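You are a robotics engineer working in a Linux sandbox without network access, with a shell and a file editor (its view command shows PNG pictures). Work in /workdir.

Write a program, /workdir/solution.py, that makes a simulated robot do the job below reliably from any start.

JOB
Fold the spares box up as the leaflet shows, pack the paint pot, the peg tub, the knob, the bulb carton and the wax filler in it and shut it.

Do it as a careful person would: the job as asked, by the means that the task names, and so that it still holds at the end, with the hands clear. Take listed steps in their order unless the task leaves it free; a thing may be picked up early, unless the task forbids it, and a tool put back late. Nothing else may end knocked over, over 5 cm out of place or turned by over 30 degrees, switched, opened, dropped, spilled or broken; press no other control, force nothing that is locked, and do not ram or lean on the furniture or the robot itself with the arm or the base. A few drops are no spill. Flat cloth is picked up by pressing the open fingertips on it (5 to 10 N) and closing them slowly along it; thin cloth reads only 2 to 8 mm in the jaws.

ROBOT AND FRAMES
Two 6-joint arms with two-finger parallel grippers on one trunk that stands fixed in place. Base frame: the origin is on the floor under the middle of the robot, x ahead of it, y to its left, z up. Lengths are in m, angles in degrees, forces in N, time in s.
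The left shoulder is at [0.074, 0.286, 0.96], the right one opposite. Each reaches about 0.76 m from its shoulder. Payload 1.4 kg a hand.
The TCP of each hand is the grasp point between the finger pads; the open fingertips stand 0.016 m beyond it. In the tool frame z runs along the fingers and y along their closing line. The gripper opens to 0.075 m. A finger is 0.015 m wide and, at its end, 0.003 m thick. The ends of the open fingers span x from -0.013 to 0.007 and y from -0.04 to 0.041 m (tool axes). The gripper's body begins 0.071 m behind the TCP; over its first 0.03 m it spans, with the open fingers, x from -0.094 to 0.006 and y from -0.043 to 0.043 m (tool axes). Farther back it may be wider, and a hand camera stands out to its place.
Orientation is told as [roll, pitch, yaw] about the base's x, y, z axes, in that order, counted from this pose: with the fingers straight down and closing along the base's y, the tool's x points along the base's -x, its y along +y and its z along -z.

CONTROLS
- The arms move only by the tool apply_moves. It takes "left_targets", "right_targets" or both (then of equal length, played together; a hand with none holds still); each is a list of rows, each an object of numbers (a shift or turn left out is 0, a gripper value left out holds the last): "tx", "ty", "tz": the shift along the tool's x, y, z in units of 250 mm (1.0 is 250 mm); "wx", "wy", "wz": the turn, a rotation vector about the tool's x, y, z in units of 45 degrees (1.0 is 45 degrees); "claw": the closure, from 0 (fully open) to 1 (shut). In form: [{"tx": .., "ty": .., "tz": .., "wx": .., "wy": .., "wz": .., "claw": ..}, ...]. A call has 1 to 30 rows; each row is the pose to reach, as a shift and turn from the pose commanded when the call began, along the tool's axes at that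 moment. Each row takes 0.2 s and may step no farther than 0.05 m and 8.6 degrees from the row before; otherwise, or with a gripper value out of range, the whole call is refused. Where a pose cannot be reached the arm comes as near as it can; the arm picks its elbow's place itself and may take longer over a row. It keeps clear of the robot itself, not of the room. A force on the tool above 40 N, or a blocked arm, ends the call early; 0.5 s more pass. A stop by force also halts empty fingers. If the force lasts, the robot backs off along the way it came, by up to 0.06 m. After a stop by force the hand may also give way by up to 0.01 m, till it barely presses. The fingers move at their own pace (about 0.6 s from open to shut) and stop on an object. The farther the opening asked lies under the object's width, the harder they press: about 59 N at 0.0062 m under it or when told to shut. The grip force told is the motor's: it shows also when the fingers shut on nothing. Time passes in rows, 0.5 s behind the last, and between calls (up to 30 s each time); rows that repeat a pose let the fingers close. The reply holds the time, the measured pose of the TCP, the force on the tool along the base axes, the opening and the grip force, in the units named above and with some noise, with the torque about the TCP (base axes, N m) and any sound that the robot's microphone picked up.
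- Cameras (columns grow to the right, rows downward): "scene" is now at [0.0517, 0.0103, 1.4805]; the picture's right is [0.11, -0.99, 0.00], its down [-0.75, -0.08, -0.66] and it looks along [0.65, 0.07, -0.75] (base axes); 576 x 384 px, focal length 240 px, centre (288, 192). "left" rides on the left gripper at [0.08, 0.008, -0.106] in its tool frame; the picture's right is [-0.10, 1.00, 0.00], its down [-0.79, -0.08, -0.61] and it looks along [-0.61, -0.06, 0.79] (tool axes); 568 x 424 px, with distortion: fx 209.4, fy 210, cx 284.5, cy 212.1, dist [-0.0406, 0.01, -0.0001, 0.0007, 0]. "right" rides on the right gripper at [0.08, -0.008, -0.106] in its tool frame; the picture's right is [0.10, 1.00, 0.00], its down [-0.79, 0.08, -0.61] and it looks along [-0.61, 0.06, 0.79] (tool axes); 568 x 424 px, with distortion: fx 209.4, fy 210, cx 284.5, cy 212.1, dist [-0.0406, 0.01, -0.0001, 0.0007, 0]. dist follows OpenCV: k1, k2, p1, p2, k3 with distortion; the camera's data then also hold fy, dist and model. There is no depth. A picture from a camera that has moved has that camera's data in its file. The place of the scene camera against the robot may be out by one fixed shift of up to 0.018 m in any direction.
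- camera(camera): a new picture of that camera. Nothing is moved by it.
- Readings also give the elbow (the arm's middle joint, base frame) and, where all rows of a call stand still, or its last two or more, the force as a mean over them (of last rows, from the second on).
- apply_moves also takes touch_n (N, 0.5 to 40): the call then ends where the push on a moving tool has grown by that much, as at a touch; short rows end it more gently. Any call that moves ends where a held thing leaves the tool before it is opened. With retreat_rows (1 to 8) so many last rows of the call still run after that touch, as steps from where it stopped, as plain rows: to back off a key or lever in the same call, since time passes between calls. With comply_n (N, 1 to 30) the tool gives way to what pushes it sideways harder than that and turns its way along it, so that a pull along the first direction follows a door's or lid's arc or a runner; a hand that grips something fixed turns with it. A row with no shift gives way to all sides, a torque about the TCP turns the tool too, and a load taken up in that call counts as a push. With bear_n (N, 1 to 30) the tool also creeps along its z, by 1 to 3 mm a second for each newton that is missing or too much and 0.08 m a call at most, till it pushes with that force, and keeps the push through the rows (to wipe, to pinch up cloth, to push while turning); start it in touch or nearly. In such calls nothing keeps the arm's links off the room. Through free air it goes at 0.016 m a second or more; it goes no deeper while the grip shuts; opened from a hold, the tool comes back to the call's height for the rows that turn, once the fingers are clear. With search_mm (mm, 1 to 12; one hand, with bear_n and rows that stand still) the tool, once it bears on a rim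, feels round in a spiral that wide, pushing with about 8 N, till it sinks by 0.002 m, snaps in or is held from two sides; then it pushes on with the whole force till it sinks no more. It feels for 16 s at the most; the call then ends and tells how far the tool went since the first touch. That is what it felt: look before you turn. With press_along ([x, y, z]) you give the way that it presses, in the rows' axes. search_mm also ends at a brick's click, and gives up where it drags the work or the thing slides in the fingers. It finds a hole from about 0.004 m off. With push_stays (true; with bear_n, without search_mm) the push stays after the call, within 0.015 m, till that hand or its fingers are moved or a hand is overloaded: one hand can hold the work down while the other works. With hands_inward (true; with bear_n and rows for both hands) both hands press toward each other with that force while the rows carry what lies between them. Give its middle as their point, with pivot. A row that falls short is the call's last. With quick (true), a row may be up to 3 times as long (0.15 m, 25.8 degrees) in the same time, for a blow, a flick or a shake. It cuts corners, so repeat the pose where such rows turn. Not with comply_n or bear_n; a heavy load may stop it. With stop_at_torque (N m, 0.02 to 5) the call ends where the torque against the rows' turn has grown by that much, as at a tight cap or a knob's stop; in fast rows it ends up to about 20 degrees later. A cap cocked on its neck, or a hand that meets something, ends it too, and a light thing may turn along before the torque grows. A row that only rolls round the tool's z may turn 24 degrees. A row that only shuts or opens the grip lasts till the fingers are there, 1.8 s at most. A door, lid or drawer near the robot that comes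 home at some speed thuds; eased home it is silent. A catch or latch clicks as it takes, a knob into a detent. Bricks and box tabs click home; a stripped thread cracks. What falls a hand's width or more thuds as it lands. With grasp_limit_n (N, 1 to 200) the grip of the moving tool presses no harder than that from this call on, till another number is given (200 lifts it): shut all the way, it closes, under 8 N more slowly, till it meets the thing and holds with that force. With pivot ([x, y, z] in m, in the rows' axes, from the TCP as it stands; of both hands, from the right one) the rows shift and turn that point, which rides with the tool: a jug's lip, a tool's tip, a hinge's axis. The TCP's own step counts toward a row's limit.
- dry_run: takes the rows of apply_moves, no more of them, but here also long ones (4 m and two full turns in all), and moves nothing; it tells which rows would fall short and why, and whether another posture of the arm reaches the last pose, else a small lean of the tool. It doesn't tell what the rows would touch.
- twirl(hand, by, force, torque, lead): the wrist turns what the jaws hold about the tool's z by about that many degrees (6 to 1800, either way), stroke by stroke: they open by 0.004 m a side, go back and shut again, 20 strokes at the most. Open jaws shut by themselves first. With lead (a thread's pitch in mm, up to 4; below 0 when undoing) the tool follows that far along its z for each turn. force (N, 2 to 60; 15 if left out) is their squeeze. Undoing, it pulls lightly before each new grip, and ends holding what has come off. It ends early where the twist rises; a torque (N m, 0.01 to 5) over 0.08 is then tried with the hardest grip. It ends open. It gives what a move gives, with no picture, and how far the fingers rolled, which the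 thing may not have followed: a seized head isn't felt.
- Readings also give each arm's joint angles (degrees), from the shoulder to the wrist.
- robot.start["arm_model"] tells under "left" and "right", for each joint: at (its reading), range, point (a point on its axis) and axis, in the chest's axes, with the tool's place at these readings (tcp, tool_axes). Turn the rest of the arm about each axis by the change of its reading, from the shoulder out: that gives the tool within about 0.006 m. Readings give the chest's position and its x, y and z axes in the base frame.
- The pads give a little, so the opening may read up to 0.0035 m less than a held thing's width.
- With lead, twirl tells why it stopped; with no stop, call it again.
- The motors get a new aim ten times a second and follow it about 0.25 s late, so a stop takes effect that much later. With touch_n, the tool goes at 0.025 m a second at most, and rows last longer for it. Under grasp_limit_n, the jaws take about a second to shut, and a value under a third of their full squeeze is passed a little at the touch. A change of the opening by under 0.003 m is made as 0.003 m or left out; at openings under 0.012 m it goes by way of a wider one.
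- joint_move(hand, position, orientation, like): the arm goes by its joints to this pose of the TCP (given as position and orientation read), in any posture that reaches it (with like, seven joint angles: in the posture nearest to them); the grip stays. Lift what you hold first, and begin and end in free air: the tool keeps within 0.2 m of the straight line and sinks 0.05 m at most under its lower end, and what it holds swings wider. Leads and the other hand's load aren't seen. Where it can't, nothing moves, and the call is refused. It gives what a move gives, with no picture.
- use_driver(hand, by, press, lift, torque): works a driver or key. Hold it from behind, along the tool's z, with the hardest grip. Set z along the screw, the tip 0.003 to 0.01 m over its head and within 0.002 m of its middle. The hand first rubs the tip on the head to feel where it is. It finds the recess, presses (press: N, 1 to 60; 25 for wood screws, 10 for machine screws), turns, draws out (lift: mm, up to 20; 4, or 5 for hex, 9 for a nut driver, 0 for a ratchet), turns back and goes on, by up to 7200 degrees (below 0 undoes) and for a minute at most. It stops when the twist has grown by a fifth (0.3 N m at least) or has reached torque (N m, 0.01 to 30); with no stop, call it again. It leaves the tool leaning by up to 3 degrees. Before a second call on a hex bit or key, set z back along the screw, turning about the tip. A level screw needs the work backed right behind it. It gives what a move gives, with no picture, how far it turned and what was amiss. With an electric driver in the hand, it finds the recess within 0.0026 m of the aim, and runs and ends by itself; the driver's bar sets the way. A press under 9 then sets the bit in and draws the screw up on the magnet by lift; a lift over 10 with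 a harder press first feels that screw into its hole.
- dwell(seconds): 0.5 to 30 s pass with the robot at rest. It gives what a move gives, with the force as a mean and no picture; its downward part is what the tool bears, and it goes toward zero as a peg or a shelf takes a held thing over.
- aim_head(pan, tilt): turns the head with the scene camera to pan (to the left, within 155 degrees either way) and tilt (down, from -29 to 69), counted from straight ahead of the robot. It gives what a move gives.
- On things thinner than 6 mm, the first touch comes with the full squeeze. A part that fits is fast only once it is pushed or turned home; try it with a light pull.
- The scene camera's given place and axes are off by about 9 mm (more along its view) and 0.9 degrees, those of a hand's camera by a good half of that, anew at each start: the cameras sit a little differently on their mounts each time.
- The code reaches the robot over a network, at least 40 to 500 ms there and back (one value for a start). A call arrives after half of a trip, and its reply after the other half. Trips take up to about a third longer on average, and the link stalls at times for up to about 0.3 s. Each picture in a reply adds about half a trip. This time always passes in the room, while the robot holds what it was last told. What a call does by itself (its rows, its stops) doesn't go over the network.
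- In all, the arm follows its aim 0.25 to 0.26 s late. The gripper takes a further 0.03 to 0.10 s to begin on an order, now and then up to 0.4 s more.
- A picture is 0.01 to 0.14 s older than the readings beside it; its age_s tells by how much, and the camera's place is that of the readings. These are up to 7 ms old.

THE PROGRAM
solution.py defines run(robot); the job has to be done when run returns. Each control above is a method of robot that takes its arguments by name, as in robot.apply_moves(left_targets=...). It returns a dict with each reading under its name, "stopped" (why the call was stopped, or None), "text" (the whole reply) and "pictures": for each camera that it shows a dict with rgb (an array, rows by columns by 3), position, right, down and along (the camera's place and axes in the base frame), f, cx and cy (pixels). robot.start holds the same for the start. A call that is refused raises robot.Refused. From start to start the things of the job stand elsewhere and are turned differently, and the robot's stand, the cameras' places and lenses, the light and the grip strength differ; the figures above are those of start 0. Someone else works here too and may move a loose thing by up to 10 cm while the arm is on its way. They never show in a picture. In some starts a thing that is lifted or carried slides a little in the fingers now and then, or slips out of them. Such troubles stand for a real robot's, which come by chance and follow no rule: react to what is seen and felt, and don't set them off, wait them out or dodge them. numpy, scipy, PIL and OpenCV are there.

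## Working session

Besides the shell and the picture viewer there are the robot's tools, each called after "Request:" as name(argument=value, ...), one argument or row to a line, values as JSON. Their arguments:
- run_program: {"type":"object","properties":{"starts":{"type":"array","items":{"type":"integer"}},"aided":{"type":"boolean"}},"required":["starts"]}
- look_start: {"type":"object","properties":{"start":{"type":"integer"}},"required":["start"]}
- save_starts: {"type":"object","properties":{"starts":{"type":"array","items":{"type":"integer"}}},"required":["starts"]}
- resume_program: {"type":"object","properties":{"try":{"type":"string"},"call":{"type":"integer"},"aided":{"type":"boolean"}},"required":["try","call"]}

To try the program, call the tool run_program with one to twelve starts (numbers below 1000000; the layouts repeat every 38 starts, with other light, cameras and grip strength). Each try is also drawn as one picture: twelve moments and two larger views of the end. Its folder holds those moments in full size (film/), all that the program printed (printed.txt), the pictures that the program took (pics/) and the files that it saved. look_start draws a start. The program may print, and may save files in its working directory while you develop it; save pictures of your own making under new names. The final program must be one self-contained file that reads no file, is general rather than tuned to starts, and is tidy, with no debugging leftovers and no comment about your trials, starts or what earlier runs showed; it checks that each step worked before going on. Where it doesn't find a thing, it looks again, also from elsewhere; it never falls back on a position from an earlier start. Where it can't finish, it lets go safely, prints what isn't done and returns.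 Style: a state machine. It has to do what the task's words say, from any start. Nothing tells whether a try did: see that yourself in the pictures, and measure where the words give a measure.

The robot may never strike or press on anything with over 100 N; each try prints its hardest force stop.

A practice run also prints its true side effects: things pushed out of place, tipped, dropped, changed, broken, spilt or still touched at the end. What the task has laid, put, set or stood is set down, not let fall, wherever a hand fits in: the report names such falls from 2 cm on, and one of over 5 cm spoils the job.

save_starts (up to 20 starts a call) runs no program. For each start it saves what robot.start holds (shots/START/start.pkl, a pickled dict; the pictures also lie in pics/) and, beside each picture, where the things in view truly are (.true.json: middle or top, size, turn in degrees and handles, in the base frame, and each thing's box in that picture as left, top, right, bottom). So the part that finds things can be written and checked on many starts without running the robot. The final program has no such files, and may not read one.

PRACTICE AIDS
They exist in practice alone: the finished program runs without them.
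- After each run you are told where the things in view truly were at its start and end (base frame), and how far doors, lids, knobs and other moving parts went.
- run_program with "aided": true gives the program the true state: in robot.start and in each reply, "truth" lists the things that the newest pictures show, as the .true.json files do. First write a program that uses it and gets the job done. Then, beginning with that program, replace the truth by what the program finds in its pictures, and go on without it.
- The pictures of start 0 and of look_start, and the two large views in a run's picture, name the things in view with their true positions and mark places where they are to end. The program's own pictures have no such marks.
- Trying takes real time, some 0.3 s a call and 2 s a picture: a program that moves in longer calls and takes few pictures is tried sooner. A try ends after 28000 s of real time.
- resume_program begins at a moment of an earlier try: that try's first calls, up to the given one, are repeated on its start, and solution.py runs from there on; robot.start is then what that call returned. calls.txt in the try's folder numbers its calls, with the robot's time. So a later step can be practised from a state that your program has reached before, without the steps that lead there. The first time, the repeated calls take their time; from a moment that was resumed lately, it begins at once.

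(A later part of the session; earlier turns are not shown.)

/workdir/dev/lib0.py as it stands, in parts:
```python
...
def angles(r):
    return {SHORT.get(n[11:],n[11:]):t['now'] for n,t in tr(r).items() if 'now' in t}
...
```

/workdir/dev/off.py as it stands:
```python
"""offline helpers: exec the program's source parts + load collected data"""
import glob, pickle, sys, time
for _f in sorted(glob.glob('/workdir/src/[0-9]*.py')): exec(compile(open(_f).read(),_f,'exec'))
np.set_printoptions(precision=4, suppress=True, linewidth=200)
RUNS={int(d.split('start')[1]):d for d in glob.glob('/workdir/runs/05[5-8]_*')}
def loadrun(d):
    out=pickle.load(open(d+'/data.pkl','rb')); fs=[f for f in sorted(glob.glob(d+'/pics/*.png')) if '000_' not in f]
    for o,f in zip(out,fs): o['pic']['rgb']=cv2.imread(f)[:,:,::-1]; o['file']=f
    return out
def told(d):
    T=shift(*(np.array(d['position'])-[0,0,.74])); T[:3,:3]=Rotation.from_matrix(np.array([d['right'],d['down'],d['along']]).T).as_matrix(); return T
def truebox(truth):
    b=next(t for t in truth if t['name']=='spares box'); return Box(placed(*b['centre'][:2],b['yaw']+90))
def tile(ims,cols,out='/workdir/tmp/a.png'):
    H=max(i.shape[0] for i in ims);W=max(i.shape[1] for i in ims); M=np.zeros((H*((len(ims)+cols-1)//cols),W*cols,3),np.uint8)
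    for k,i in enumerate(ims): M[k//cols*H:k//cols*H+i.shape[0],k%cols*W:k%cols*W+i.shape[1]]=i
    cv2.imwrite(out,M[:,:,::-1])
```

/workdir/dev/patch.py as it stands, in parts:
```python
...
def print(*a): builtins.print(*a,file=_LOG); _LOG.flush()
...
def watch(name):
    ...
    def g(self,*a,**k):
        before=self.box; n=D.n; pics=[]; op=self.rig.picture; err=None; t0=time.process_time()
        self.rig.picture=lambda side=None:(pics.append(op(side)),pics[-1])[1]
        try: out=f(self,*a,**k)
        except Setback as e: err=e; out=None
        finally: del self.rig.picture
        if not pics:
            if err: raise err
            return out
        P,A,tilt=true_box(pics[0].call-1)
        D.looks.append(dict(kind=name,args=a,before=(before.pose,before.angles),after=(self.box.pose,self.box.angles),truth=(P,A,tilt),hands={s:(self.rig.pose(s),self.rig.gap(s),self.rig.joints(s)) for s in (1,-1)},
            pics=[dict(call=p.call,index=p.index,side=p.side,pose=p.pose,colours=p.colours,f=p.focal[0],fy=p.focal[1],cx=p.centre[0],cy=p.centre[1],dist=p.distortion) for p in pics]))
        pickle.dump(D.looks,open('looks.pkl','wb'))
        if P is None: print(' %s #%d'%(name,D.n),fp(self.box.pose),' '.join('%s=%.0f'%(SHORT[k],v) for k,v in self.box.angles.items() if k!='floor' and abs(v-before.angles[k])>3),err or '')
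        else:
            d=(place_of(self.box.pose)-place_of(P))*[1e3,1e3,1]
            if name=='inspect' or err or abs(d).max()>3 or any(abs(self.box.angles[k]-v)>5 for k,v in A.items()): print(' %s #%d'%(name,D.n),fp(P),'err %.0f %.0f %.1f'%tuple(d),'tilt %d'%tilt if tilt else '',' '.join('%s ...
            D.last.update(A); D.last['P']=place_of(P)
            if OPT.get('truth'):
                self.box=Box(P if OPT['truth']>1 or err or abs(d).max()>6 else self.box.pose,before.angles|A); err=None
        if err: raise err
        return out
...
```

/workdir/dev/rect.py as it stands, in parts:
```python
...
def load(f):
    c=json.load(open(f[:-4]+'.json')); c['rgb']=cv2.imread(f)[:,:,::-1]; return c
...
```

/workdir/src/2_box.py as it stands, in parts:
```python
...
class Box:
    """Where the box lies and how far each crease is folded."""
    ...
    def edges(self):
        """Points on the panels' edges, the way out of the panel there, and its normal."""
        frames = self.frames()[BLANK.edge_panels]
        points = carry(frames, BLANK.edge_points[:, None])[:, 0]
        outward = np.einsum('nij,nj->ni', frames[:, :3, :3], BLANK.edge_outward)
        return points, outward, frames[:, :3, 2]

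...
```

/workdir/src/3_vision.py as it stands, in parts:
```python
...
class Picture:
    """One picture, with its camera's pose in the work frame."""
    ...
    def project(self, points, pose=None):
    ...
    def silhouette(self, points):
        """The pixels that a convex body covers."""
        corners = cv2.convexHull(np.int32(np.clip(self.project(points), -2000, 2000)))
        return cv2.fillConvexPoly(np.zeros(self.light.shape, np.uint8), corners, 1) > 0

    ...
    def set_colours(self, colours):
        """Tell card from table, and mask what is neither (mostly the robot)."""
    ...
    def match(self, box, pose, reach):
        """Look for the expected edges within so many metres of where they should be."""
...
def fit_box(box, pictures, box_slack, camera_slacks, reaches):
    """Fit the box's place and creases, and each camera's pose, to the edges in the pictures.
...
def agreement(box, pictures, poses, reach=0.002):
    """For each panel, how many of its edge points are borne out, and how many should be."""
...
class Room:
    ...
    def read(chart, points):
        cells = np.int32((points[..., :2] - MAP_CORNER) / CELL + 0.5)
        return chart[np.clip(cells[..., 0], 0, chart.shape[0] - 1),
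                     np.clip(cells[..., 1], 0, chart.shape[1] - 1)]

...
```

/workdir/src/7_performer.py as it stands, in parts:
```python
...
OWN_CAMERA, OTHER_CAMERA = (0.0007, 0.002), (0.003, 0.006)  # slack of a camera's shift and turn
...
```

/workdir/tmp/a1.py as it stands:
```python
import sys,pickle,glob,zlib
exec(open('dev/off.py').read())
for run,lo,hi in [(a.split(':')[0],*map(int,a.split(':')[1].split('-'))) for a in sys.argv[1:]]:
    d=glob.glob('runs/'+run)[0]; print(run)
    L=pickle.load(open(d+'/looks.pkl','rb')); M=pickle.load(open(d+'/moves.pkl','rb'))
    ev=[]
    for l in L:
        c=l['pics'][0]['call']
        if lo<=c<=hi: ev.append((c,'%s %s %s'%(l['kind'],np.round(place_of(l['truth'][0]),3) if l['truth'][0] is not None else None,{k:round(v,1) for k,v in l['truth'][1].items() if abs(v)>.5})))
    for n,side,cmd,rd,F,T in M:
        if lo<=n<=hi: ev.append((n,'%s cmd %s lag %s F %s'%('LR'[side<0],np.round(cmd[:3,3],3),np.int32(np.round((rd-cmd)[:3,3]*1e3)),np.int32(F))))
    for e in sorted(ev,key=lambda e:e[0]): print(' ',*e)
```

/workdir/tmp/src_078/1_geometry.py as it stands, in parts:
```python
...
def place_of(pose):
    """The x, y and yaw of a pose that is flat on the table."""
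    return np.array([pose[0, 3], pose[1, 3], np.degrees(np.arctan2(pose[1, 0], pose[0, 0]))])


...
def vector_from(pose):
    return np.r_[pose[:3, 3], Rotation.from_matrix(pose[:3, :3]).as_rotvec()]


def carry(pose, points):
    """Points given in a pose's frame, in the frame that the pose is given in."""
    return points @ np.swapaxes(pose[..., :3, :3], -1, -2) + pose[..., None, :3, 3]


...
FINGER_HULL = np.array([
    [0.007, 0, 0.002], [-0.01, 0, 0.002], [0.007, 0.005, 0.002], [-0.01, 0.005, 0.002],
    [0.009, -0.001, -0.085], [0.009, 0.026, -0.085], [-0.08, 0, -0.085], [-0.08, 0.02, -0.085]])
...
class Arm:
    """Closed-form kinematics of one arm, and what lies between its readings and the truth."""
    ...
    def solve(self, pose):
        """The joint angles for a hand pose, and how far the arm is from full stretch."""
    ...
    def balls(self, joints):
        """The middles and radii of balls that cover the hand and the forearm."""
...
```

```bash
cd /workdir && dev/lg 079_start1 | cut -c1-230 | tail -n +4 | head -90
```

```text
== calibrate #4 t=9
 inspect #46 (0.427 0.204 7.9) err 0 -1 -0.2   
== left side #46 t=92 (0.427 0.203 7.7) 20 0 30 0
 inspect #86 (0.433 0.204 8.3) err 1 0 -0.2  LS=80(-5) 
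  choose -1 room 24 (0.345 0.165 24) 38 0 15 0.035
 inspect #98 (0.352 0.163 25.1) err -0 0 -0.3   
== right side #98 t=198 (0.352 0.164 24.8) 38 0 15 0.035
 inspect #141 (0.360 0.169 25.5) err -1 0 -0.2   
== left back ear #141 t=283 (0.359 0.169 25.3) 45 0 20
 inspect #164 (0.359 0.171 25.2) err 0 -1 -0.1  LS=76(-4) LBE=82(+4) 
  choose 1 front room 26 (0.419 0.165 16) 45 0 20
 inspect #176 (0.420 0.167 17.2) err -2 -1 -0.3   
== left front ear #176 t=341 (0.418 0.165 16.9) 45 0 20
 inspect #199 (0.420 0.169 16.9) err -3 -1 0.0  LFE=81 
== right front ear #199 t=381 (0.417 0.168 16.9) 45 0 20
 inspect #222 (0.420 0.166 16.8) err -2 -1 -0.2  RFE=81 
  choose -1 back room 28 (0.345 0.242 -8) 45 10 20
 inspect #234 (0.350 0.238 -7.1) err -1 -1 0.0  RS=74 
== right back ear #234 t=440 (0.350 0.237 -7.1) 45 10 20
 inspect #257 (0.350 0.237 -6.9) err 0 -0 0.1  RBE=81 
  choose room 28 (0.289 0.280 -48) 1 0.09 -15
 inspect #269 (0.301 0.284 -44.0) err -1 -2 -0.2  LFE=81(-6) LS=78 
== front wall #269 t=497 (0.300 0.282 -44.2) 1 0.09 -15
 inspect #283 (0.307 0.282 -44.0) err -2 -1 -0.3  LFE=81(-6) FW=27 
  choose room 28 (0.382 0.127 48) -1 10 0
 inspect #295 (0.391 0.126 47.5) err -2 -1 0.2   
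== inner wall #295 t=546 (0.390 0.124 47.6) -1 10 0
  #330 apply_moves  heard: click, click
 inspect #336 (0.393 0.121 48.3) err -2 -1 -0.4  LFE=90(-8) LS=89 WT=80(+7) IW=99(-9) 
== left lid wing #336 t=606 (0.391 0.120 48.0) 30 ('front', 0) 0
 look #340 (0.393 0.121 48.0) err -2 -2 -0.1  IW=99(-5) FW=90 RFE=90(-5) RS=89 
 look #344 (0.392 0.119 47.9) err -3 2 -0.1   
 inspect #363 (0.400 0.122 47.5) err -2 -2 -0.5  WT=79(+6) IW=100(-8) LW=53(-6) 
  choose lid flap room 28 (0.307 0.127 72) 30 ('front', 0) 1
 inspect #375 (0.309 0.128 71.3) err 0 0 -0.2   
== lid flap #375 t=670 (0.310 0.129 71.1) 30 ('front', 0) 1
 inspect #402 (0.307 0.124 71.3) err 0 0 -0.1  TK=69(-8) 
  choose right lid wing room 28 (0.270 0.242 -24) 30 ('side', 5) 0
 look #405 (0.308 0.124 71.6) err -0 -3 -0.3  IW=100(-7) 
 inspect #414 (0.273 0.239 -22.6) err 0 1 -0.3  LS=89(-6) WT=79(-9) IW=100(-9) FW=90(-9) 
== right lid wing #414 t=734 (0.273 0.241 -23.0) 30 ('side', 5) 0
 inspect #441 (0.278 0.246 -22.9) err -0 -0 -0.3  LS=89(-5) WT=79(-13) RBE=81(-5) 
== left lid wing further #441 t=775 (0.278 0.245 -23.2) 1 30
 inspect #455 (0.283 0.248 -22.8) err -2 0 -0.2  WT=79(-14) LW=87 
== right lid wing further #455 t=802 (0.281 0.248 -23.0) 1 30
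 inspect #469 (0.285 0.246 -22.2) err -2 -0 -0.2  WT=79(-15) 
  choose room 28 (0.363 0.165 16) 1 20 0 0.04
 inspect #481 (0.364 0.167 16.2) err -3 -2 -0.3  LFE=90(-5) 
== back wall #481 t=847 (0.361 0.164 15.9) 1 20 0 0.04
 look #485 (0.364 0.167 16.1) err -3 -2 -0.5   
 inspect #513 (0.367 0.164 15.1) err -4 -2 -0.4  LS=89(-6) IW=100(-7) LBE=84(-9) BW=39(-4) TK=69(-20) 
== pack #513 t=894
  paint pot L room 20 worth 57 head -30 tilt 30 0 (0.485 -0.046 -1.2) -> (0.033 0.055 60.0)
  find paint pot 2 1 err 0 -2 1, 0 
 look #524 (0.367 0.164 15.1) err -5 0 0.1  IW=100(-6) RBE=84(-5) 
 inspect #536 (0.367 0.164 15.1) err -7 -2 -0.1  LS=89(-5) IW=100(-8) FW=90(+8) LBE=84(-7) TK=69(-18) 
== pack #536 t=928
  knob L room 20 worth 58 head -60 tilt 30 0 (0.449 -0.129 17.9) -> (0.038 -0.060 -60.0)
  find knob 2 1 err -1 2 6, 0 
  #545 apply_moves stopped in row 7 (left hand): the held thing left the tool; the commanded pose is now the measured one 
Setback: the left arm was stopped: stopped in row 7 (left hand): the held thing left the tool; the commanded pose is now the measured one.
== recover #546 t=947
 inspect #552 (0.367 0.164 15.1) err -7 -2 -0.3  LS=89(-5) IW=100(-7) FW=90(+6) LBE=84(-7) TK=69(-19) 
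  not seen knob 1 None #552
== pack #552 t=952
  peg tub L room 20 worth 53 head -30 tilt 45 -7 (0.552 -0.099 -6.0) -> (0.015 -0.006 15.0)
  find peg tub 2 1 err -1 -0 1, 0 
 inspect #573 (0.367 0.164 15.1) err -7 -1 -0.3  LS=89(-6) IW=100(-9) FW=90(+7) LBE=84(-7) TK=69(-18) 
  not seen knob 1 None #573
  find wax filler 1 None err 13 -9 -12, 6 
== pack #573 t=985
  wax filler L room 14 worth 40 head -180 tilt 45 -7 (0.438 -0.236 158.0) -> (-0.011 -0.060 -0.0)
  #576 apply_moves  left hand out of reach, approached as far as the arm can: row 3 (row 3: the arm would meet the other arm; short by 0.005 m and 0.0 degrees)
Setback: the left arm was stopped: out of reach.
== recover #576 t=992
  #578 apply_moves  left hand out of reach, approached as far as the arm can: row 1 (row 1: the arm would meet the other arm; short by 0.017 m and 0.0 degrees)
Setback: a move was stopped: out of reach.
== recover #578 t=993
  #580 apply_moves  left hand out of reach, approached as far as the arm can: row 1 (row 1: the arm would meet the other arm; short by 0.018 m and 0.0 degrees)
Setback: a move was stopped: out of reach.
== give_up #580 t=995
Not done: packing.
END #580 t=995 cpu=45
--- runs/079_start12
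== survey #0 t=0
gauge (0.015 0.010 -0.4)
== calibrate #4 t=7
 inspect #45 (0.435 0.297 -22.4) err -1 -1 -0.0   
  choose 1 room 26 (0.438 0.242 8) 20 0 30 0
 look #53 (0.435 0.297 -22.4) err 3 -1 0.1   
```

```bash
cd /workdir && cat src/3b_spares.py src/5b_packplan.py src/8_packer.py
```

```text
# ---------------------------------------------------------------------------------------------
# The spares
# ---------------------------------------------------------------------------------------------

SEEN_SHARE = 0.45  # so much of a spare's top has to show its colour


class Spare:
    """A spare's shape, the grip that it stands, its place in the box and its colour.

    Its frame is the middle of its underside, with x along its length. Each border (a, b, c) of
    its colour asks for a * redness + b * warmth > c, both counted from those of the card.
    """

    def __init__(self, squeeze, slot, borders, rings=None, size=None):
        self.squeeze, self.slot, self.borders, self.round = squeeze, slot, borders, bool(rings)
        if rings:
            self.hull = np.array([(radius * cos, radius * sin, height) for radius, height in rings
                                  for cos, sin in map(cos_sin, range(0, 360, 30))])
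        else:
            self.hull = size * np.array(list(itertools.product((-0.5, 0, 0.5), (-0.5, 0.5), (0, 1))))
        self.length, self.width, self.height = np.ptp(self.hull, axis=0)
        self.gap = min(FULL_GAP, self.width + 0.038)

    def clearance(self, pose, middles, radii):
        """How far balls (..., balls, 3) are from the spare at this pose."""
        local = carry(inv(pose), middles)
        corner = self.round * self.width / 2
        beside = abs(local[..., :2]) - [self.length / 2 - corner, self.width / 2 - corner]
        beside = np.maximum(norm(np.maximum(beside, 0), axis=-1) - corner, 0)
        return (np.hypot(beside, np.maximum(local[..., 2] - self.height, 0)) - radii).min(-1)

    def coloured(self, picture):
        """For each pixel, from 0 to 1, whether it has the spare's colour."""
        red, warm = picture.redness - picture.colours[2], picture.warmth - picture.colours[0]
        inside = np.min([(a * red + b * warm - c) / np.hypot(a, b) for a, b, c in self.borders], 0)
        lit = np.clip((picture.light - picture.colours[1] + 1.8) / 0.6, 0.3, 1)
        return (np.clip(0.5 + inside / 0.04, 0, 1) * lit * ~picture.fingers).astype(np.float32)

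    def evidence(self, picture, pose):
        """For each pixel: 1 if it has the spare's colour, -1 if one from round about the spare."""
        own = self.coloured(picture)
        inner, outer = (picture.silhouette(carry(pose, self.hull + grown * np.sign(self.hull) * [1, 1, 0]))
                        for grown in (0.012, 0.035))
        bins = tuple(np.int32(np.clip(image / 0.015 + 50, 0, 149))
                     for image in (picture.redness, picture.warmth))
        around = outer & ~inner & ~picture.fingers & (own < 0.2)
        counts = np.zeros((150, 150), np.float32)
        np.add.at(counts, (bins[0][around], bins[1][around]), 1 / max(around.sum(), 1))
        usual = np.clip(cv2.GaussianBlur(counts, (0, 0), 1.3)[bins] / 0.0015, 0, 1)
        return ((own + (1 - own) * (0.5 - 1.5 * usual)) * ~picture.fingers).astype(np.float32)

    def search(self, pictures, floors, weights):
        """The likeliest pose, given maps of what the spare may stand on and of where to expect it."""
        chart = 0
        for picture in pictures:
            pixels = picture.project(MAP_POINTS + (floors + 0.75 * self.height)[..., None] * Z)
            chart = chart + sample(self.coloured(picture), pixels) * picture.shows(pixels)
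        chart = cv2.GaussianBlur(chart, (0, 0), 2) - 0.8 * cv2.GaussianBlur(chart, (0, 0), 7)
        best = (chart * weights).argmax()
        return shift(*MAP_POINTS.reshape(-1, 3)[best, :2], floors.flat[best])

    def fit(self, pictures, pose, rise=0.0):
        """The pose that suits the pictures, up to `rise` above or below this one, and how much
        of the spare's top has its colour there. The top counts twice: labels are lower down."""
        def totals(images):
            return [np.cumsum(image, 1, dtype=np.float32) for image in images]

        def pose_at(place):
            return raised(placed(*place[:3]), pose[2, 3] + rise * np.tanh(place[3]))

        def shares(row_sums, place, hull):
            points = carry(pose_at(place), hull)
            return np.array([picture.sum_over(sums, points)
                             for picture, sums in zip(pictures, row_sums)]) / areas

        def misfit(place):
            both = shares(evidence, place, self.hull) + shares(evidence, place, top)
            return 0.03 * place[3] ** 2 - np.average(both, weights=np.sqrt(areas))

        top = np.maximum(self.hull, [-1, -1, 0.65 * self.height])
        whole = totals(np.ones(picture.light.shape) for picture in pictures)
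        place, areas = np.r_[place_of(pose), 0.0], 1.0
        areas = np.maximum(shares(whole, place, top), 1)
        for _ in range(2):
            evidence = totals(self.evidence(picture, pose_at(place)) for picture in pictures)
            start = min((place + [0, 0, yaw, 0] for yaw in range(0, 180, 15)), key=misfit)
            simplex = start + np.vstack([np.zeros(4), np.diag([0.005, 0.005, 10, 0.3])])
            place = minimize(misfit, start, method='Nelder-Mead',
                             options=dict(initial_simplex=simplex, xatol=0.3, fatol=3e-4)).x
        own = totals(self.coloured(picture) for picture in pictures)
        return pose_at(place), shares(own, place, top).max()

    def hold(self, pitch, lean):
        """A hand's pose on the spare, its open fingertips just clear of what the spare stands on."""
        pose = leaning(LEFT, lean, pitch) @ shift(0.003, 0, 0.01)
        corners = np.array(list(itertools.product((0.007, -0.01), (self.gap / 2, -self.gap / 2), [0])))
        return raised(pose, 0.2 * self.height + 0.001 - carry(pose, corners)[:, 2].min())


SPARES = {
    'paint pot': Spare(25, (0.043, 0.055), [(0, -1, 0.38), (-1, 0, 0.2)],
                       rings=[(0.018, 0), (0.018, 0.036)]),
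    'peg tub': Spare(20, (0.015, -0.006), [(1, 1, 0.15), (1, -0.2, 0.03), (-0.6, 1, -0.08)],
                     rings=[(0.021, 0), (0.021, 0.027)]),
    'knob': Spare(25, (0.048, -0.06), [(-2.75, 1, 0.15), (1, 0.4, -0.22)],
                  rings=[(0.008, 0), (0.015, 0.017), (0.015, 0.022), (0.008, 0.028)]),
    'bulb carton': Spare(10, (-0.016, 0.055), [(-1, -0.2, 0.25), (0.3, 1, -0.36)],
                         size=(0.052, 0.034, 0.032)),
    'wax filler': Spare(12, (-0.011, -0.06), [(1, -1, 0.27), (1, 0, 0.0)],
                        size=(0.068, 0.022, 0.02))}


# ---------------------------------------------------------------------------------------------
# Planning the packing
# ---------------------------------------------------------------------------------------------

HOLDS = list(itertools.product((10, 0, 20, -15, 30, 38, 45, 52), (0, 10, -10)))  # pitch and lean
HEADINGS = np.arange(-180, 180, 15.0)
OVER_WALL = 0.075  # how high a spare's underside is carried
INSIDE = np.array([[-0.048, -0.088], [0.066, 0.088]])  # what the lid's flap and wings leave free
Transfer = collections.namedtuple('Transfer', 'worth room side heading hold goal')


def reach_into_box(do, side, pitch, heading):
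    """What packing asks of the box's place: a hand gets to each spare's slot."""
    for spare in SPARES.values():
        pose = shift(*spare.slot) @ turn(Z, heading * spare.round) @ spare.hold(pitch, 0)
        do.move(side, [raised(pose, OVER_WALL), pose])


class PackPlan:
    """How one spare gets from where it stands into the box, or else to a handier spot."""

    def __init__(self, planner, box, packed, name):
        self.planner, self.box, self.spare = planner, box, SPARES[name]
        self.start = planner.room.spares[name]
        self.room = copy.copy(planner.room)
        self.room.spares = ({other: pose for other, pose in planner.room.spares.items() if other != name}
                            | {other: box.pose @ pose for other, pose in packed.items()})
        self.holds = np.array([self.spare.hold(*hold) for hold in HOLDS])
        self.hold_costs = abs(np.array(HOLDS) - [10, 0]) @ [1e-4, 4e-4]

    def hand_room(self, side, poses, gap):
        """The room of a hand that comes down to each pose; fingers need less than the rest."""
        room = self.planner.arms[side].reach(np.stack([poses, raised(poses, OVER_WALL)]))[1].min(0)
        alive, hand = room > 0, hand_balls(gap)
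        middles, radii = carry(poses[alive], hand[:, :3]), hand[:, 3]
        fingers = np.arange(len(hand)) < 2 * len(FINGER_BALLS)
        middles[..., fingers, 2] = np.maximum(middles[..., fingers, 2], 0.018) + 0.004
        body = self.planner.arm_room(side, poses[alive], watching_pose(-side), HAND_BALLS)
        off_table = (middles[..., 2] - radii)[..., ~fingers].min(-1)
        radii = radii - 0.008 * fingers
        room[alive] = np.min([room[alive], body, off_table, self.box.clearance(middles, radii),
                              self.room.clearance(middles, radii)], 0)
        return np.minimum(room, AMPLE - 0.008)

    def slots(self):
        """Free poses in the box, the nearest to the spare's own slot first, and their costs."""
        spare = self.spare
        offsets = np.array(list(itertools.product(span(-0.1, 0.1, 0.01), span(-0.16, 0.16, 0.02), (0, 90))))
        costs = abs(offsets) @ [0.1, 0.1, 5e-5 + spare.round]
        poses = raised(placed(*(offsets + [*spare.slot, 0]).T), CARD)
        hull = carry(poses, spare.hull)
        free = ((hull[..., :2] > INSIDE[0]) & (hull[..., :2] < INSIDE[1])).all((-1, -2))
        for name, pose in self.room.spares.items():
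            free &= SPARES[name].clearance(pose, carry(self.box.pose, hull), 0) > 0.006
        order = np.flatnonzero(free)[costs[free].argsort()]
        order = np.r_[order[:1], order[1::1 + len(order) // 10]]
        return self.box.pose @ poses[order], costs[order]

    def spots(self, side):
        """Free poses on the table from which this arm can pack, and their costs."""
        points = MAP_POINTS[54:130:6, ::6].reshape(-1, 3)
        free = np.minimum(Room.read(self.room.on_table, points) - 0.02, Room.read(self.room.to_board, points))
        for things in (self.room, self.box):
            free = np.minimum(free, things.clearance(points[:, None] + 0.03 * Z, np.zeros(1)) * 1.6)
        far = norm(points - self.planner.arms[side].foot * [1, 1, 0], axis=1)
        costs = 0.15 * np.maximum(abs(far - 0.37) - 0.05, 0) + 0.01 * norm(points - self.start[:3, 3], axis=1)
        costs[(free < 0.047) | (self.box.clearance(points[:, None], np.zeros(1)) < 0.06)] = 1
        order = costs.argsort()[:16:2]
        return shift(*points[order].T), costs[order]

    def best(self, side, goals, costs, headings):
        """The best transfer by this arm to one of these poses, turned by one of these headings."""
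        askew = abs(wrap(HEADINGS, 180)) * (not self.spare.round)
        picks = self.hand_room(side, self.start @ turn(Z, HEADINGS)[:, None] @ self.holds, self.spare.gap)
        pick_worth = picks - np.where(askew > 46, 1, 2e-4 * askew)[:, None]
        pick_worth += 0.01 * self.planner.arms[side].reach(self.start @ turn(Z, HEADINGS) @ self.holds[0])[1][:, None]
        holds = np.argsort(self.hold_costs - pick_worth.max(0))[:8]
        goals = (goals[:, None] @ turn(Z, headings)).reshape(-1, 4, 4)
        lays = self.hand_room(side, goals[:, None] @ self.holds[holds], self.spare.width + 0.012)
        lay_worth = lays - np.repeat(costs, len(headings))[:, None]
        lay_worth += 0.01 * self.planner.arms[side].reach(goals @ self.holds[0])[1][:, None]
        plans = []
        for column, hold in enumerate(holds):
            pick, lay = pick_worth[:, hold].argmax(), lay_worth[:, column].argmax()
            room = min(picks[pick, hold], lays[lay, column])
            worth = pick_worth[pick, hold] + lay_worth[lay, column] + room - self.hold_costs[hold]
            plans.append(Transfer(worth, room, side, HEADINGS[pick], self.holds[hold], goals[lay]))
        return max(plans, key=lambda plan: plan.worth)

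    def into_box(self, side):
        slots = self.slots()
        if not len(slots[0]):
            raise Setback('there is no room left in the box')
        return self.best(side, *slots, HEADINGS if self.spare.round else np.array([0.0, 180.0]))

    def nearer(self, side, packer):
        return self.best(side, *self.spots(packer), HEADINGS)


def next_transfer(planner, box, packed, packer):
    """The spare to move next and how: straight into the box if any can go there with ease."""
    names = sorted(planner.room.spares, key=lambda name: norm(
        planner.room.spares[name][:2, 3] - planner.arms[packer].foot[:2]))
    plans, options = {name: PackPlan(planner, box, packed, name) for name in names}, []
    for direct in (True, False):
        for name, side in itertools.product(names, (packer, -packer)):
            transfer = plans[name].into_box(side) if direct else plans[name].nearer(side, packer)
            if direct or norm((transfer.goal - plans[name].start)[:2, 3]) > 0.08:
                options.append((name, transfer))
                if transfer.room > ENOUGH and transfer.worth > 2.5 * ENOUGH:
                    return options[-1]
    return max(options, key=lambda option: option[1].worth)


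class Packer:
    """Keeps track of the spares, and moves them."""

    def __init__(self, do):
        self.do, self.rig, self.room = do, do.rig, do.planner.room
        self.packed = {}  # their poses in the box frame

    def where(self, name):
        return self.do.box.pose @ self.packed[name] if name in self.packed else self.room.spares[name]

    def note(self, name, pose):
        self.packed.pop(name, None)
        self.room.spares.pop(name, None)
        if in_box(self.do.box, pose[None, :3, 3])[0]:
            self.packed[name] = inv(self.do.box.pose) @ pose
        else:
            self.room.spares[name] = pose

    def find(self, name, pictures, within=2.0, rise=0.0):
        """Look for a spare, first of all where it was. Tells whether it was seen."""
        spare, room = SPARES[name], self.room
        last = self.where(name)[:3, 3] if name in self.packed | room.spares else MAP_POINTS[room.board].mean(0)
        away = norm((MAP_POINTS - last)[..., :2], axis=-1)
        likely = (room.on_table > 0) & (room.to_tall > 0.02) | (room.to_board < 0.02)
        weights = (likely & (away < within) & (MAP_POINTS[..., 0] > BEAM_FRONT)) / (1 + (away / 0.15) ** 2)
        floors = np.where(in_box(self.do.box, MAP_POINTS), CARD, room.board * BOARD_HEIGHT)
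        pose, share = spare.fit(pictures, spare.search(pictures, floors, weights), rise)
        if share > SEEN_SHARE:
            self.note(name, pose)
        return share > SEEN_SHARE

    def look_closely(self, name, side, grasp):
        """See a spare from beside and from above the grasp. Tells whether it was seen."""
        above = raised(backed(grasp, 0.02), 0.065)
        aside = raised(above, 0.03) @ shift(y=np.array([0.09, -0.09, 0.05, -0.05]))
        room = self.do.planner.arm_room(side, aside, watching_pose(-side))
        balls = hand_balls(FULL_GAP)
        room = np.minimum(room, self.do.box.clearance(carry(aside, balls[:, :3]), balls[:, 3]))
        pictures = []
        for view in (aside[np.minimum(room, ENOUGH).argmax()], above):
            self.do.travel(side, view, FULL_GAP)
            pictures.append(self.rig.picture(side))
        planned = self.where(name)
        if not self.find(name, pictures[1:], 0.14):
            return False
        return norm((self.where(name) - planned)[:2, 3]) > 0.04 or self.find(name, pictures, 0.03, 0.018)

    def holds(self, side, spare):
        return 0.55 * spare.width < self.rig.gap(side) < spare.width + 0.006

    def set_down(self, side, spare, pose):
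        """Lower a spare till it stands, let go and rise."""
        rig = self.rig
        rig.move(side, [raised(pose, 0.015)], step=0.012)
        for depth in span(0, 0.028, 0.004):
            rig.move(side, [raised(pose, -depth)], step=0.005)
            height = rig.pose(side)[2, 3] - pose[2, 3]
            if height > 0.005 - depth:
                break
        rig.move(side, [raised(pose, height - 0.002)])
        rig.jaws(side, rig.gap(side) + 0.014, spare.squeeze)
        rig.move(side, [raised(pose, OVER_WALL)], step=0.015)

    def transfer(self, name, plan):
        """Move a spare as planned, unless a close look shows that it stands otherwise."""
        rig, spare, side, planned = self.rig, SPARES[name], plan.side, self.where(name)
        if not self.look_closely(name, side, planned @ turn(Z, plan.heading) @ plan.hold):
            raise Lost(name)
        seen = self.where(name)
        turned = wrap(place_of(seen)[2] - place_of(planned)[2], 180) * (not spare.round)
        if norm((seen - planned)[:2, 3]) > 0.025 or abs(turned) > 20:
            return
        grasp = shift(*seen[:3, 3]) @ turn(Z, place_of(planned)[2] + turned + plan.heading) @ plan.hold
        lifted = raised(grasp, OVER_WALL - seen[2, 3])
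        rig.move(side, [raised(grasp, 0.045)], spare.gap)
        rig.move(side, [grasp, grasp], step=0.01)
        rig.jaws(side, 0.0, spare.squeeze)
        if not self.holds(side, spare):
            raise Setback(f'the jaws missed the {name}')
        goal, box = plan.goal, self.do.box
        load = np.c_[carry(inv(plan.hold), spare.hull[::2]), np.zeros(len(spare.hull[::2]))]
        self.note(name, shift(*goal[:3, 3] * [1, 1, 0]))
        self.room.spares.pop(name, None)
        try:
            rig.move(side, [lifted], step=0.012)
            self.do.travel(side, raised(goal @ plan.hold, OVER_WALL), load=load)
            if name in self.packed:
                self.do.look(side)
                goal = self.do.box.pose @ inv(box.pose) @ goal
            self.set_down(side, spare, goal @ plan.hold)
        except Setback:
            goal = shift(*rig.pose(side)[:2, 3])
            rig.wait(1)
            if self.holds(side, spare) and rig.grip_force(side) > 3:
                rig.move(side, [raised(rig.pose(side), max(0, lifted[2, 3] - rig.pose(side)[2, 3]))])
                self.do.travel(side, lifted, load=load)
                self.set_down(side, spare, grasp)
                goal = seen
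            raise
        finally:
            self.note(name, goal)
```

```bash
cd /workdir && cat runs/079_start1/printed.txt | tail -20; awk '$1>=536' runs/079_start1/piclist.txt | tr '\n' ' '; dev/pic 079_start1 536-552,573 -c 4 -s 0.7; python3 tmp/a1.py 079_start1:537-580 | cut -c1-110
```

```text
536 right 538 left 540 left 550 scene 551 left 552 right 554 left 556 left 562 left 563 scene 571 scene 572 left 573 right 575 left 079_start1
  537 L cmd [ 0.511 -0.07   0.143] lag [-2  0  1] F [0 0 0]
  539 L cmd [ 0.448 -0.138  0.115] lag [ 2 -1  4] F [0 0 0]
  541 L cmd [ 0.453 -0.14   0.083] lag [ 1 -2  5] F [1 0 1]
  542 L cmd [ 0.453 -0.14   0.038] lag [ 1 -1  4] F [0 0 0]
  543 L cmd [ 0.453 -0.14   0.038] lag [ 2 -1  1] F [ 4 -3  0]
  544 L cmd [ 0.453 -0.14   0.095] lag [ -2   2 -10] F [ 4 -3 -1]
  545 L cmd [0.441 0.083 0.094] lag [0 0 0] F [0 1 0]
  547 L cmd [0.441 0.083 0.094] lag [0 0 0] F [0 0 0]
  548 L cmd [0.431 0.094 0.17 ] lag [-1  0 -4] F [-1  0 -1]
  549 L cmd [0.373 0.297 0.274] lag [-2  0 -3] F [-1 -1 -2]
  550 inspect [ 0.367  0.164 15.099] {'left side': 88.9, 'wall top': 78.7, 'inner wall': 100.2, 'front wall': 
  553 L cmd [ 0.605 -0.032  0.135] lag [0 1 7] F [0 0 0]
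  555 L cmd [ 0.552 -0.105  0.122] lag [-1  0 -7] F [ 1 -1  0]
  557 L cmd [ 0.559 -0.115  0.089] lag [1 1 4] F [-3  2  1]
  558 L cmd [ 0.558 -0.116  0.044] lag [ 2 -1  9] F [0 0 0]
  559 L cmd [ 0.558 -0.116  0.044] lag [3 1 4] F [0 0 1]
  560 L cmd [ 0.559 -0.115  0.106] lag [-2  3 -9] F [0 0 0]
  561 L cmd [0.4   0.152 0.102] lag [-2 -1 -2] F [ 0  0 -1]
  562 look [ 0.367  0.164 14.996] {'left side': 88.9, 'wall top': 78.7, 'inner wall': 100.2, 'front wall': 89.
  564 L cmd [0.399 0.153 0.042] lag [-1 -2  1] F [0 0 1]
  565 L cmd [0.399 0.153 0.027] lag [ 1 -1  3] F [0 0 1]
  566 L cmd [0.398 0.153 0.023] lag [ 5 -3  8] F [0 0 3]
  567 L cmd [0.399 0.153 0.029] lag [ 4 -3  3] F [ 0 -1  0]
  568 L cmd [0.399 0.153 0.029] lag [ 2 -1  1] F [ 0  0 -2]
  569 L cmd [0.399 0.153 0.102] lag [ 0  1 -1] F [ 1 -1  0]
  570 L cmd [0.373 0.297 0.274] lag [-1  0 -1] F [-2  0 -2]
  571 inspect [ 0.367  0.164 15.099] {'left side': 88.9, 'wall top': 78.7, 'inner wall': 100.2, 'front wall': 
  574 L cmd [ 0.468 -0.164  0.122] lag [0 1 4] F [0 0 0]
  576 L cmd [ 0.439 -0.242  0.117] lag [0 0 0] F [ 2 -4  0]
  577 L cmd [ 0.439 -0.242  0.117] lag [-1 -1 -1] F [0 0 0]
  578 L cmd [ 0.437 -0.243  0.116] lag [0 0 0] F [0 1 0]
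  579 L cmd [ 0.437 -0.243  0.116] lag [0 0 0] F [-2  2  0]
  580 L cmd [ 0.437 -0.243  0.116] lag [0 0 0] F [-1  0  0]
```

View /workdir/tmp/a.png

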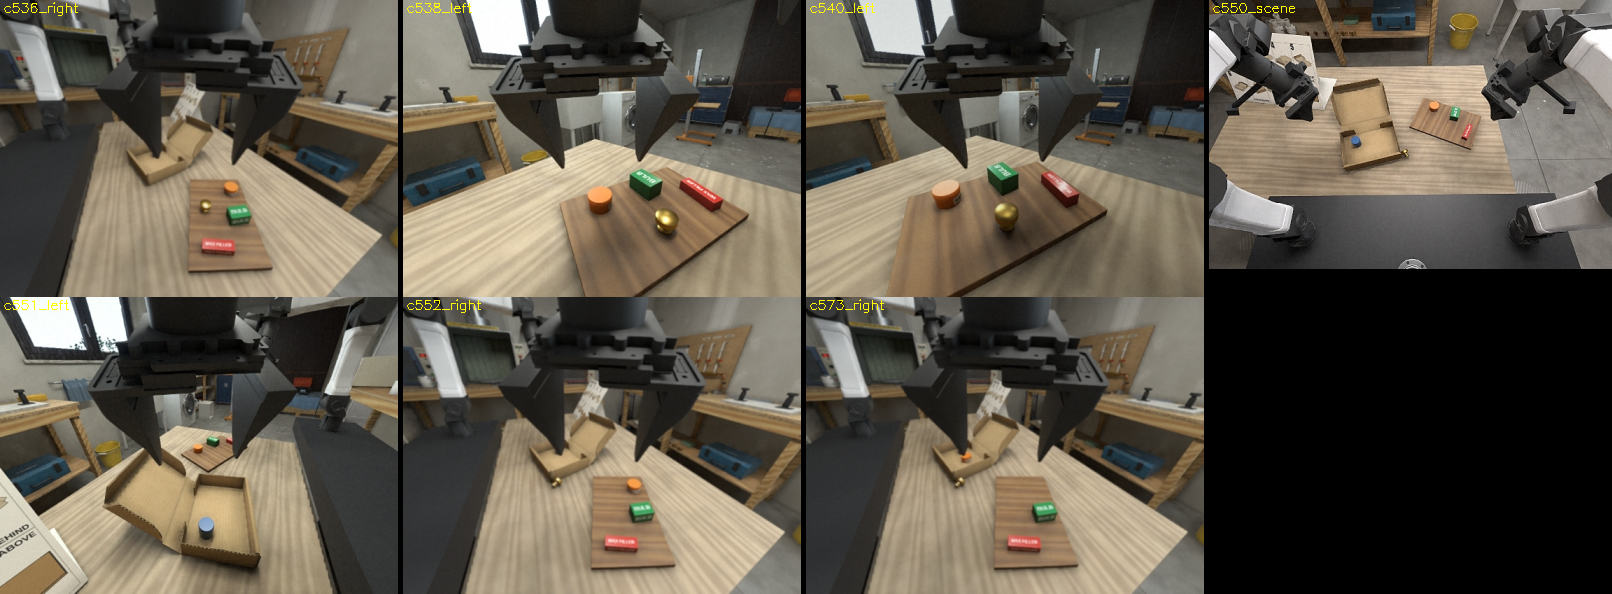

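```bash
cd /workdir && for s in 36 7 20 23; do echo "#### $s"; dev/lg 079_start$s | grep -v '^--- runs' | cut -c1-250 > tmp/l.txt; n=$(grep -n 'start' tmp/l.txt | wc -l); python3 - <<E
import re
L=open('runs/079_start$s/log.txt').read().split('\n')
k=max(i for i,l in enumerate(L) if l.startswith('== pack') or l.startswith('== left lid wing further') and $s==36)
print('\n'.join(l[:240] for l in L[k:][:34]))
E
done
```

```text
#### 36
== left lid wing further #602 t=1030 (0.285 0.093 -22.9) 1 30
 look #605 (0.285 0.096 -23.1) err 1 -4 0.1   
 inspect #616 (0.290 0.093 -23.4) err -1 -1 0.0  LW=87 FW=90(-6) WT=80(-17) IW=99(+7) 
== right lid wing further #616 t=1058 (0.289 0.091 -23.4) 1 30
  #617 apply_moves  left hand out of reach, approached as far as the arm can: row 16 (row 16: the arm would meet the other arm; short by 0.028 m and 3.0 degrees)
Setback: the left arm was stopped: out of reach.
== recover #617 t=1064
  #619 apply_moves  left hand out of reach, approached as far as the arm can: row 1 (row 1: the arm would meet the other arm; short by 0.02 m and 0.0 degrees)
Setback: a move was stopped: out of reach.
== recover #619 t=1066
  #621 apply_moves  left hand out of reach, approached as far as the arm can: row 1 (row 1: the arm would meet the other arm; short by 0.019 m and 0.0 degrees)
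Setback: a move was stopped: out of reach.
== give_up #621 t=1068
Not done: right lid wing further.
END #621 t=1068 cpu=43

#### 7
== pack #542 t=895
  paint pot R room 20 worth 62 head -15 tilt 20 0 (0.459 -0.387 -1.2) -> (0.043 0.055 0.0)
  find paint pot 2 -1 err -4 -1 2, -0 
 inspect #563 (0.396 -0.071 30.8) err -2 1 -0.6  RS=89(-5) 
  choose room 28 (0.475 -0.103 -16) -1 25 20
 inspect #575 (0.476 -0.102 -15.3) err -5 0 -1.0  RBE=85(+11) 
== lid #575 t=942 (0.471 -0.102 -16.3) -1 25 20
 look #579 (0.476 -0.103 -15.7) err -3 -1 -1.5   
 look #583 (0.477 -0.103 -15.9) err -3 -2 0.5  RW=87(+7) 
 look #609 (0.478 -0.103 -14.7) err -0 -3 -0.3  LID=16 TK=62(+4) 
 look #627 (0.485 -0.092 -11.3) err -1 -3 -0.6  BW=90 RBE=90(-5) LID=64 
  #641 apply_moves  left hand out of reach, approached as far as the arm can: row 1 (row 1: the arm would meet the other arm; short by 0.008 m and 0.0 degrees)
Setback: a move was stopped: out of reach.
== recover #641 t=1025
 inspect #650 (0.481 -0.088 -18.0) err -4 -1 -0.5  RBE=86(+4) LID=44(+32) RW=87(-13) TK=69(+11) 
== lid #650 t=1036 (0.477 -0.088 -18.4) -1 25 20
 look #654 (0.481 -0.088 -18.0) err -4 1 -0.9   the box is not where it was
 look #664 (0.508 -0.087 -16.6) err -33 -9 -3.8  BW=42(+51) LID=44(+23) the box is not where it was
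Setback: the right hand cannot reach.
== recover #665 t=1058
 inspect #674 (0.508 -0.087 -16.6) err -6 2 -0.7  RBE=85(+17) 
  choose room 28 (0.494 -0.103 -24) -1 25 20
 look #677 (0.508 -0.087 -16.6) err -6 1 -0.5  RS=89(+8) 
 inspect #686 (0.503 -0.099 -22.6) err -3 -1 -0.9  RBE=85(+15) 
== lid #686 t=1087 (0.500 -0.099 -23.5) -1 25 20
 look #690 (0.503 -0.098 -22.5) err -6 -3 -0.3   
 look #702 (0.513 -0.075 -12.3) err -4 -15 -4.2  BW=45(+43) LID=41(+23) the box is not where it was
Setback: the right hand cannot reach.
== recover #703 t=1112
 inspect #712 (0.513 -0.075 -12.2) err -6 1 -0.5  RBE=85(+11) 
  choose room 28 (0.494 -0.103 -24) -1 25 20
 look #715 (0.513 -0.075 -12.3) err -5 0 -1.1   
 inspect #724 (0.507 -0.101 -23.8) err -7 1 -0.7  RBE=85(+16) 
  choose room 28 (0.494 -0.103 -24) -1 25 20
#### 20
== pack #731 t=1260
  wax filler L room 16 worth 46 head 0 tilt 10 0 (0.330 -0.010 -45.0) -> (-0.031 -0.040 -90.0)
  find wax filler 2 1 err -2 -1 4, -1 
 look #742 (0.416 0.196 7.7) err -1 -2 -0.1  RS=89(+7) 
 inspect #751 (0.416 0.196 7.7) err -1 -2 0.2   
  choose room 27 (0.475 0.165 24) 1 25 20
 inspect #763 (0.470 0.166 24.0) err -6 -4 -0.5  TK=70(-20) IW=101(-5) 
== lid #763 t=1305 (0.465 0.163 23.5) 1 25 20
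 look #767 (0.470 0.166 23.7) err -3 -3 1.0  LW=87(+5) RFE=90(+6) 
 look #771 (0.471 0.167 23.9) err -1 -1 -1.2  LW=87(+8) 
 look #798 (0.475 0.165 22.4) err 1 1 -0.5  LW=87(+6) LID=16(+5) TK=62(+8) BW=46(-5) 
 look #815 (0.483 0.159 20.5) err -1 2 -0.3  LBE=90(-6) LID=62 BW=90 
Setback: the right hand cannot reach.
== recover #825 t=1386
Setback: the right hand cannot reach.
== recover #828 t=1390
Setback: the right hand cannot reach.
== recover #831 t=1393
Setback: the right hand cannot reach.
== give_up #832 t=1394
Not done: lid.
END #832 t=1394 cpu=111

#### 23
== pack #642 t=1150
  bulb carton R room 20 worth 62 head 0 tilt 10 0 (0.509 -0.316 4.2) -> (-0.016 0.055 0.0)
  find bulb carton 2 -1 err -1 2 6, -0 
 inspect #663 (0.373 -0.009 12.8) err -7 -1 0.4  LBE=84(-5) WT=78(-8) IW=101(-5) 
  choose room 23 (0.457 0.012 -24) -1 25 20
 look #666 (0.373 -0.010 12.9) err -1 1 0.4  LW=87(+6) 
 inspect #675 (0.457 0.013 -24.7) err -4 4 0.2  WT=78(-5) IW=101(-7) 
== lid #675 t=1203 (0.452 0.016 -24.5) -1 25 20
 look #679 (0.457 0.012 -24.5) err -3 2 0.2   
 look #710 (0.458 0.018 -23.3) err -1 -2 0.7  LID=17(-3) TK=60(+13) 
 look #728 (0.464 0.026 -21.1) err -1 -6 0.7  BW=90 LID=63 RBE=90(-5) 
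Setback: the right hand cannot reach.
== recover #754 t=1320
 inspect #763 (0.463 0.028 -24.1) err 6 -8 -0.0  LS=90(+6) BW=87(+17) LID=92(-18) WT=78(+19) RS=90(+5) RW=88(-12) TK=88 
END #763 t=1332 cpu=61
```

```bash
cd /workdir && cat > tmp/a2.py <<'E'
import sys,pickle,glob,zlib
exec(open('dev/off.py').read())
names=['fing','b1','b2','b3','b4','b5','wrist','stalk','cam','elbow','f1','f2','j4']
arms={s:Arm(s) for s in (1,-1)}
def pair(P):
    B={s:arms[s].balls(arms[s].solve(P[s])[0]) for s in P}
    d=norm(B[1][0][:,None]-B[-1][0],axis=-1)-B[1][1][:,None]-B[-1][1]
    o=np.argsort(d.ravel())[:3]
    return d.min(),[(names[k//len(d)],names[k%len(d)],int(d.flat[k]*1e3)) for k in o]
for run,c in (('079_start1',576),('079_start1',580),('079_start36',617),('079_start36',621),('079_start7',641)):
    M=pickle.load(open('runs/'+run+'/moves.pkl','rb')); P={}
    for n,side,cmd,rd,F,T in M:
        if n<=c: P[side]=cmd
    print(run,c,pair(P)[1],[np.int32(arms[s].solve(P[s])[0]) for s in P])
import collections
best=collections.defaultdict(list)
for d in glob.glob('runs/07[0-9]_*'):
    try: M=pickle.load(open(d+'/moves.pkl','rb'))
    except: continue
    P={}
    for n,side,cmd,rd,F,T in M:
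        P[side]=cmd
        if len(P)==2:
            m,p=pair(P)
            if m<.045: best[tuple(sorted(p[0][:2]))].append((int(m*1e3),d[5:],n))
for k,v in best.items(): print(k,len(v),sorted(v)[:4])
E
python3 tmp/a2.py
```

```text
079_start1 576 [('b3', 'fing', 27), ('b5', 'fing', 30), ('wrist', 'fing', 35)] [array([ 57,  59,  51,  21, 106,  36], dtype=int32), array([  3,   0,  93,  70,  67, -52], dtype=int32)]
079_start1 580 [('b3', 'fing', 26), ('b5', 'fing', 29), ('wrist', 'fing', 35)] [array([ 57,  59,  51,  21, 106,  36], dtype=int32), array([  3,   0,  93,  70,  67, -52], dtype=int32)]
079_start36 617 [('j4', 'b4', 71), ('wrist', 'fing', 76), ('b5', 'fing', 89)] [array([ 58,  53,  63,  49, 123,  27], dtype=int32), array([  5,   2,  91,  72,  68, -53], dtype=int32)]
079_start36 621 [('j4', 'b4', 72), ('wrist', 'fing', 76), ('b5', 'fing', 89)] [array([ 58,  53,  64,  48, 123,  27], dtype=int32), array([  5,   2,  91,  72,  68, -53], dtype=int32)]
079_start7 641 [('b2', 'b4', 42), ('b4', 'b4', 48), ('b4', 'wrist', 49)] [array([ 44,  50,  67,  39,  82, -50], dtype=int32), array([ 17,  60,  57,  46,  70, -63], dtype=int32)]
('b4', 'cam') 42 [(14, '079_start7', 762), (24, '079_start7', 623), (24, '079_start7', 624), (24, '079_start7', 660)]
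('b3', 'fing') 9 [(26, '079_start1', 578), (26, '079_start1', 579), (26, '079_start1', 580), (27, '079_start1', 576)]
('b1', 'b3') 27 [(25, '079_start15', 887), (26, '079_start15', 885), (26, '079_start15', 886), (27, '079_start15', 884)]
('b2', 'b4') 29 [(18, '079_start3', 318), (22, '079_start5', 779), (23, '079_start5', 778), (24, '079_start23', 749)]
('b3', 'b4') 1 [(9, '079_start15', 56)]
('b3', 'cam') 15 [(22, '078_start14', 813), (23, '078_start14', 811), (25, '079_start20', 812), (27, '078_start14', 809)]
('fing', 'fing') 4 [(38, '079_start7', 666), (39, '079_start7', 665), (41, '079_start23', 729), (44, '078_start14', 819)]
('b4', 'fing') 2 [(37, '079_start7', 638), (40, '079_start23', 739)]
('b4', 'f2') 2 [(36, '079_start7', 643), (36, '079_start7', 644)]
('b4', 'wrist') 1 [(31, '079_start3', 315)]
('cam', 'cam') 1 [(23, '079_start12', 56)]
```

```bash
cd /workdir && cat > dev/bench.py <<'E'
"""offline looks: LOOKS(run glob, kind) -> list of dicts; pics(l) -> Pictures"""
exec(open('/workdir/dev/off.py').read())
import os
SHORT={'left side':'LS','right side':'RS','left front ear':'LFE','right front ear':'RFE','left back ear':'LBE','right back ear':'RBE','front wall':'FW','wall top':'WT','inner wall':'IW','back wall':'BW','lid':'LID','lid flap':'TK','left lid wing':'LW','right lid wing':'RW'}
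def LOOKS(pat,kind=None):
    out=[]
    for d in sorted(glob.glob('/workdir/runs/'+pat)):
        if not os.path.exists(d+'/looks.pkl'): continue
        n=len(open(d+'/piclist.txt').readlines())
        F=[f for f in sorted(glob.glob(d+'/pics/*.png'),key=lambda f:int(os.path.basename(f).split('_')[0])) if '/000_' not in f][-n:]
        last={}
        for l in pickle.load(open(d+'/looks.pkl','rb')):
            P,A,tilt=l['truth']; last=last|A
            if P is None or tilt>2 or kind and l['kind']!=kind: continue
            l['true']=Box(P,last); l['seen']=A; l['name']='%s#%d'%(d.split('/')[-1].replace('start','s'),l['pics'][-1]['call'])
            for p in l['pics']: p['file']=F[p['index']]
            out.append(l)
    return out
def pics(l):
    out=[]
    for p in l['pics']:
        q=Picture(dict(p,rgb=cv2.imread(p['file'])[:,:,::-1]),p['pose']); q.side=p['side']
        if p['side']:
            pose,gap,_=l['hands'][p['side']]
            for way in (1,-1): q.fingers|=q.silhouette(carry(pose,(FINGER_HULL+Y*gap/2)*[1,way,1]))
        out.append(q.set_colours(p['colours']))
    return out
def err(box,l):
    return (place_of(box.pose)-place_of(l['true'].pose))*[1e3,1e3,1],{k:box.angles[k]-v for k,v in l['seen'].items()}
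def errs(box,l,lim=5):
    d,a=err(box,l); return '%.0f %.0f %.1f '%tuple(d)+' '.join('%s=%.0f(%+.0f)'%(SHORT[k],l['seen'][k],v) for k,v in a.items() if abs(v)>lim)
def overlay(p,box,pose,size=520,reach=0.003,lines=True):
    px=p.project(box.edges()[0],pose); c=(px.min(0)+px.max(0))/2; r=np.ptp(px,axis=0).max()/2+8; s=size/2/r
    M=np.array([[s,0,size/2-s*c[0]],[0,s,size/2-s*c[1]]]); im=cv2.warpAffine(np.uint8(np.clip(p.rgb*150/np.exp(p.colours[1]),0,255)),M,(size,size),flags=cv2.INTER_CUBIC)
    m=p.match(box,pose,reach)
    if m is not None and lines:
        for q,f,o,out in zip(p.project(m['points'],pose)*s+M[:,2],m['found'],m['open'],m['outline']):
            cv2.circle(im,tuple(np.int32(q*8)),12,((0,255,0) if out else (0,255,255)) if f else (255,0,0) if o else (0,0,255),-1,cv2.LINE_AA,3)
    return im
E
cat > tmp/b1.py <<'E'
exec(open('/workdir/dev/bench.py').read())
L=LOOKS('07[89]_*','inspect'); print(len(L))
D={l['name']:l for l in L}
ims=[]
for n in sys.argv[1:]:
    l=D[n]; P=pics(l)
    box,poses,_=fit_box(l['true'],P,np.r_[1e-4,1e-4,.01,[.01]*14],[OTHER_CAMERA]*3,(.006,.004,.003,.003))
    print(n,[np.int32(vector_from(inv(p.pose)@q)*1e3) for p,q in zip(P,poses)],np.int32(agreement(box,P,poses).sum(1)))
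    ims+=[overlay(p,box,q) for p,q in zip(P,poses)]
tile(ims,3)
E
python3 tmp/b1.py 079_s1#536 079_s23#763
```

```text
291
079_s1#536 [array([ 0,  0,  2,  0, -3, -2], dtype=int32), array([0, 0, 0, 0, 3, 1], dtype=int32), array([ 0, -1, -3, -6, -3, -9], dtype=int32)] [ 774 1071]
079_s23#763 [array([-1,  1,  4,  0,  1,  0], dtype=int32), array([ 0, -1,  2,  1, -2,  5], dtype=int32), array([-1, -5,  8, -1,  0,  2], dtype=int32)] [ 852 1074]
```

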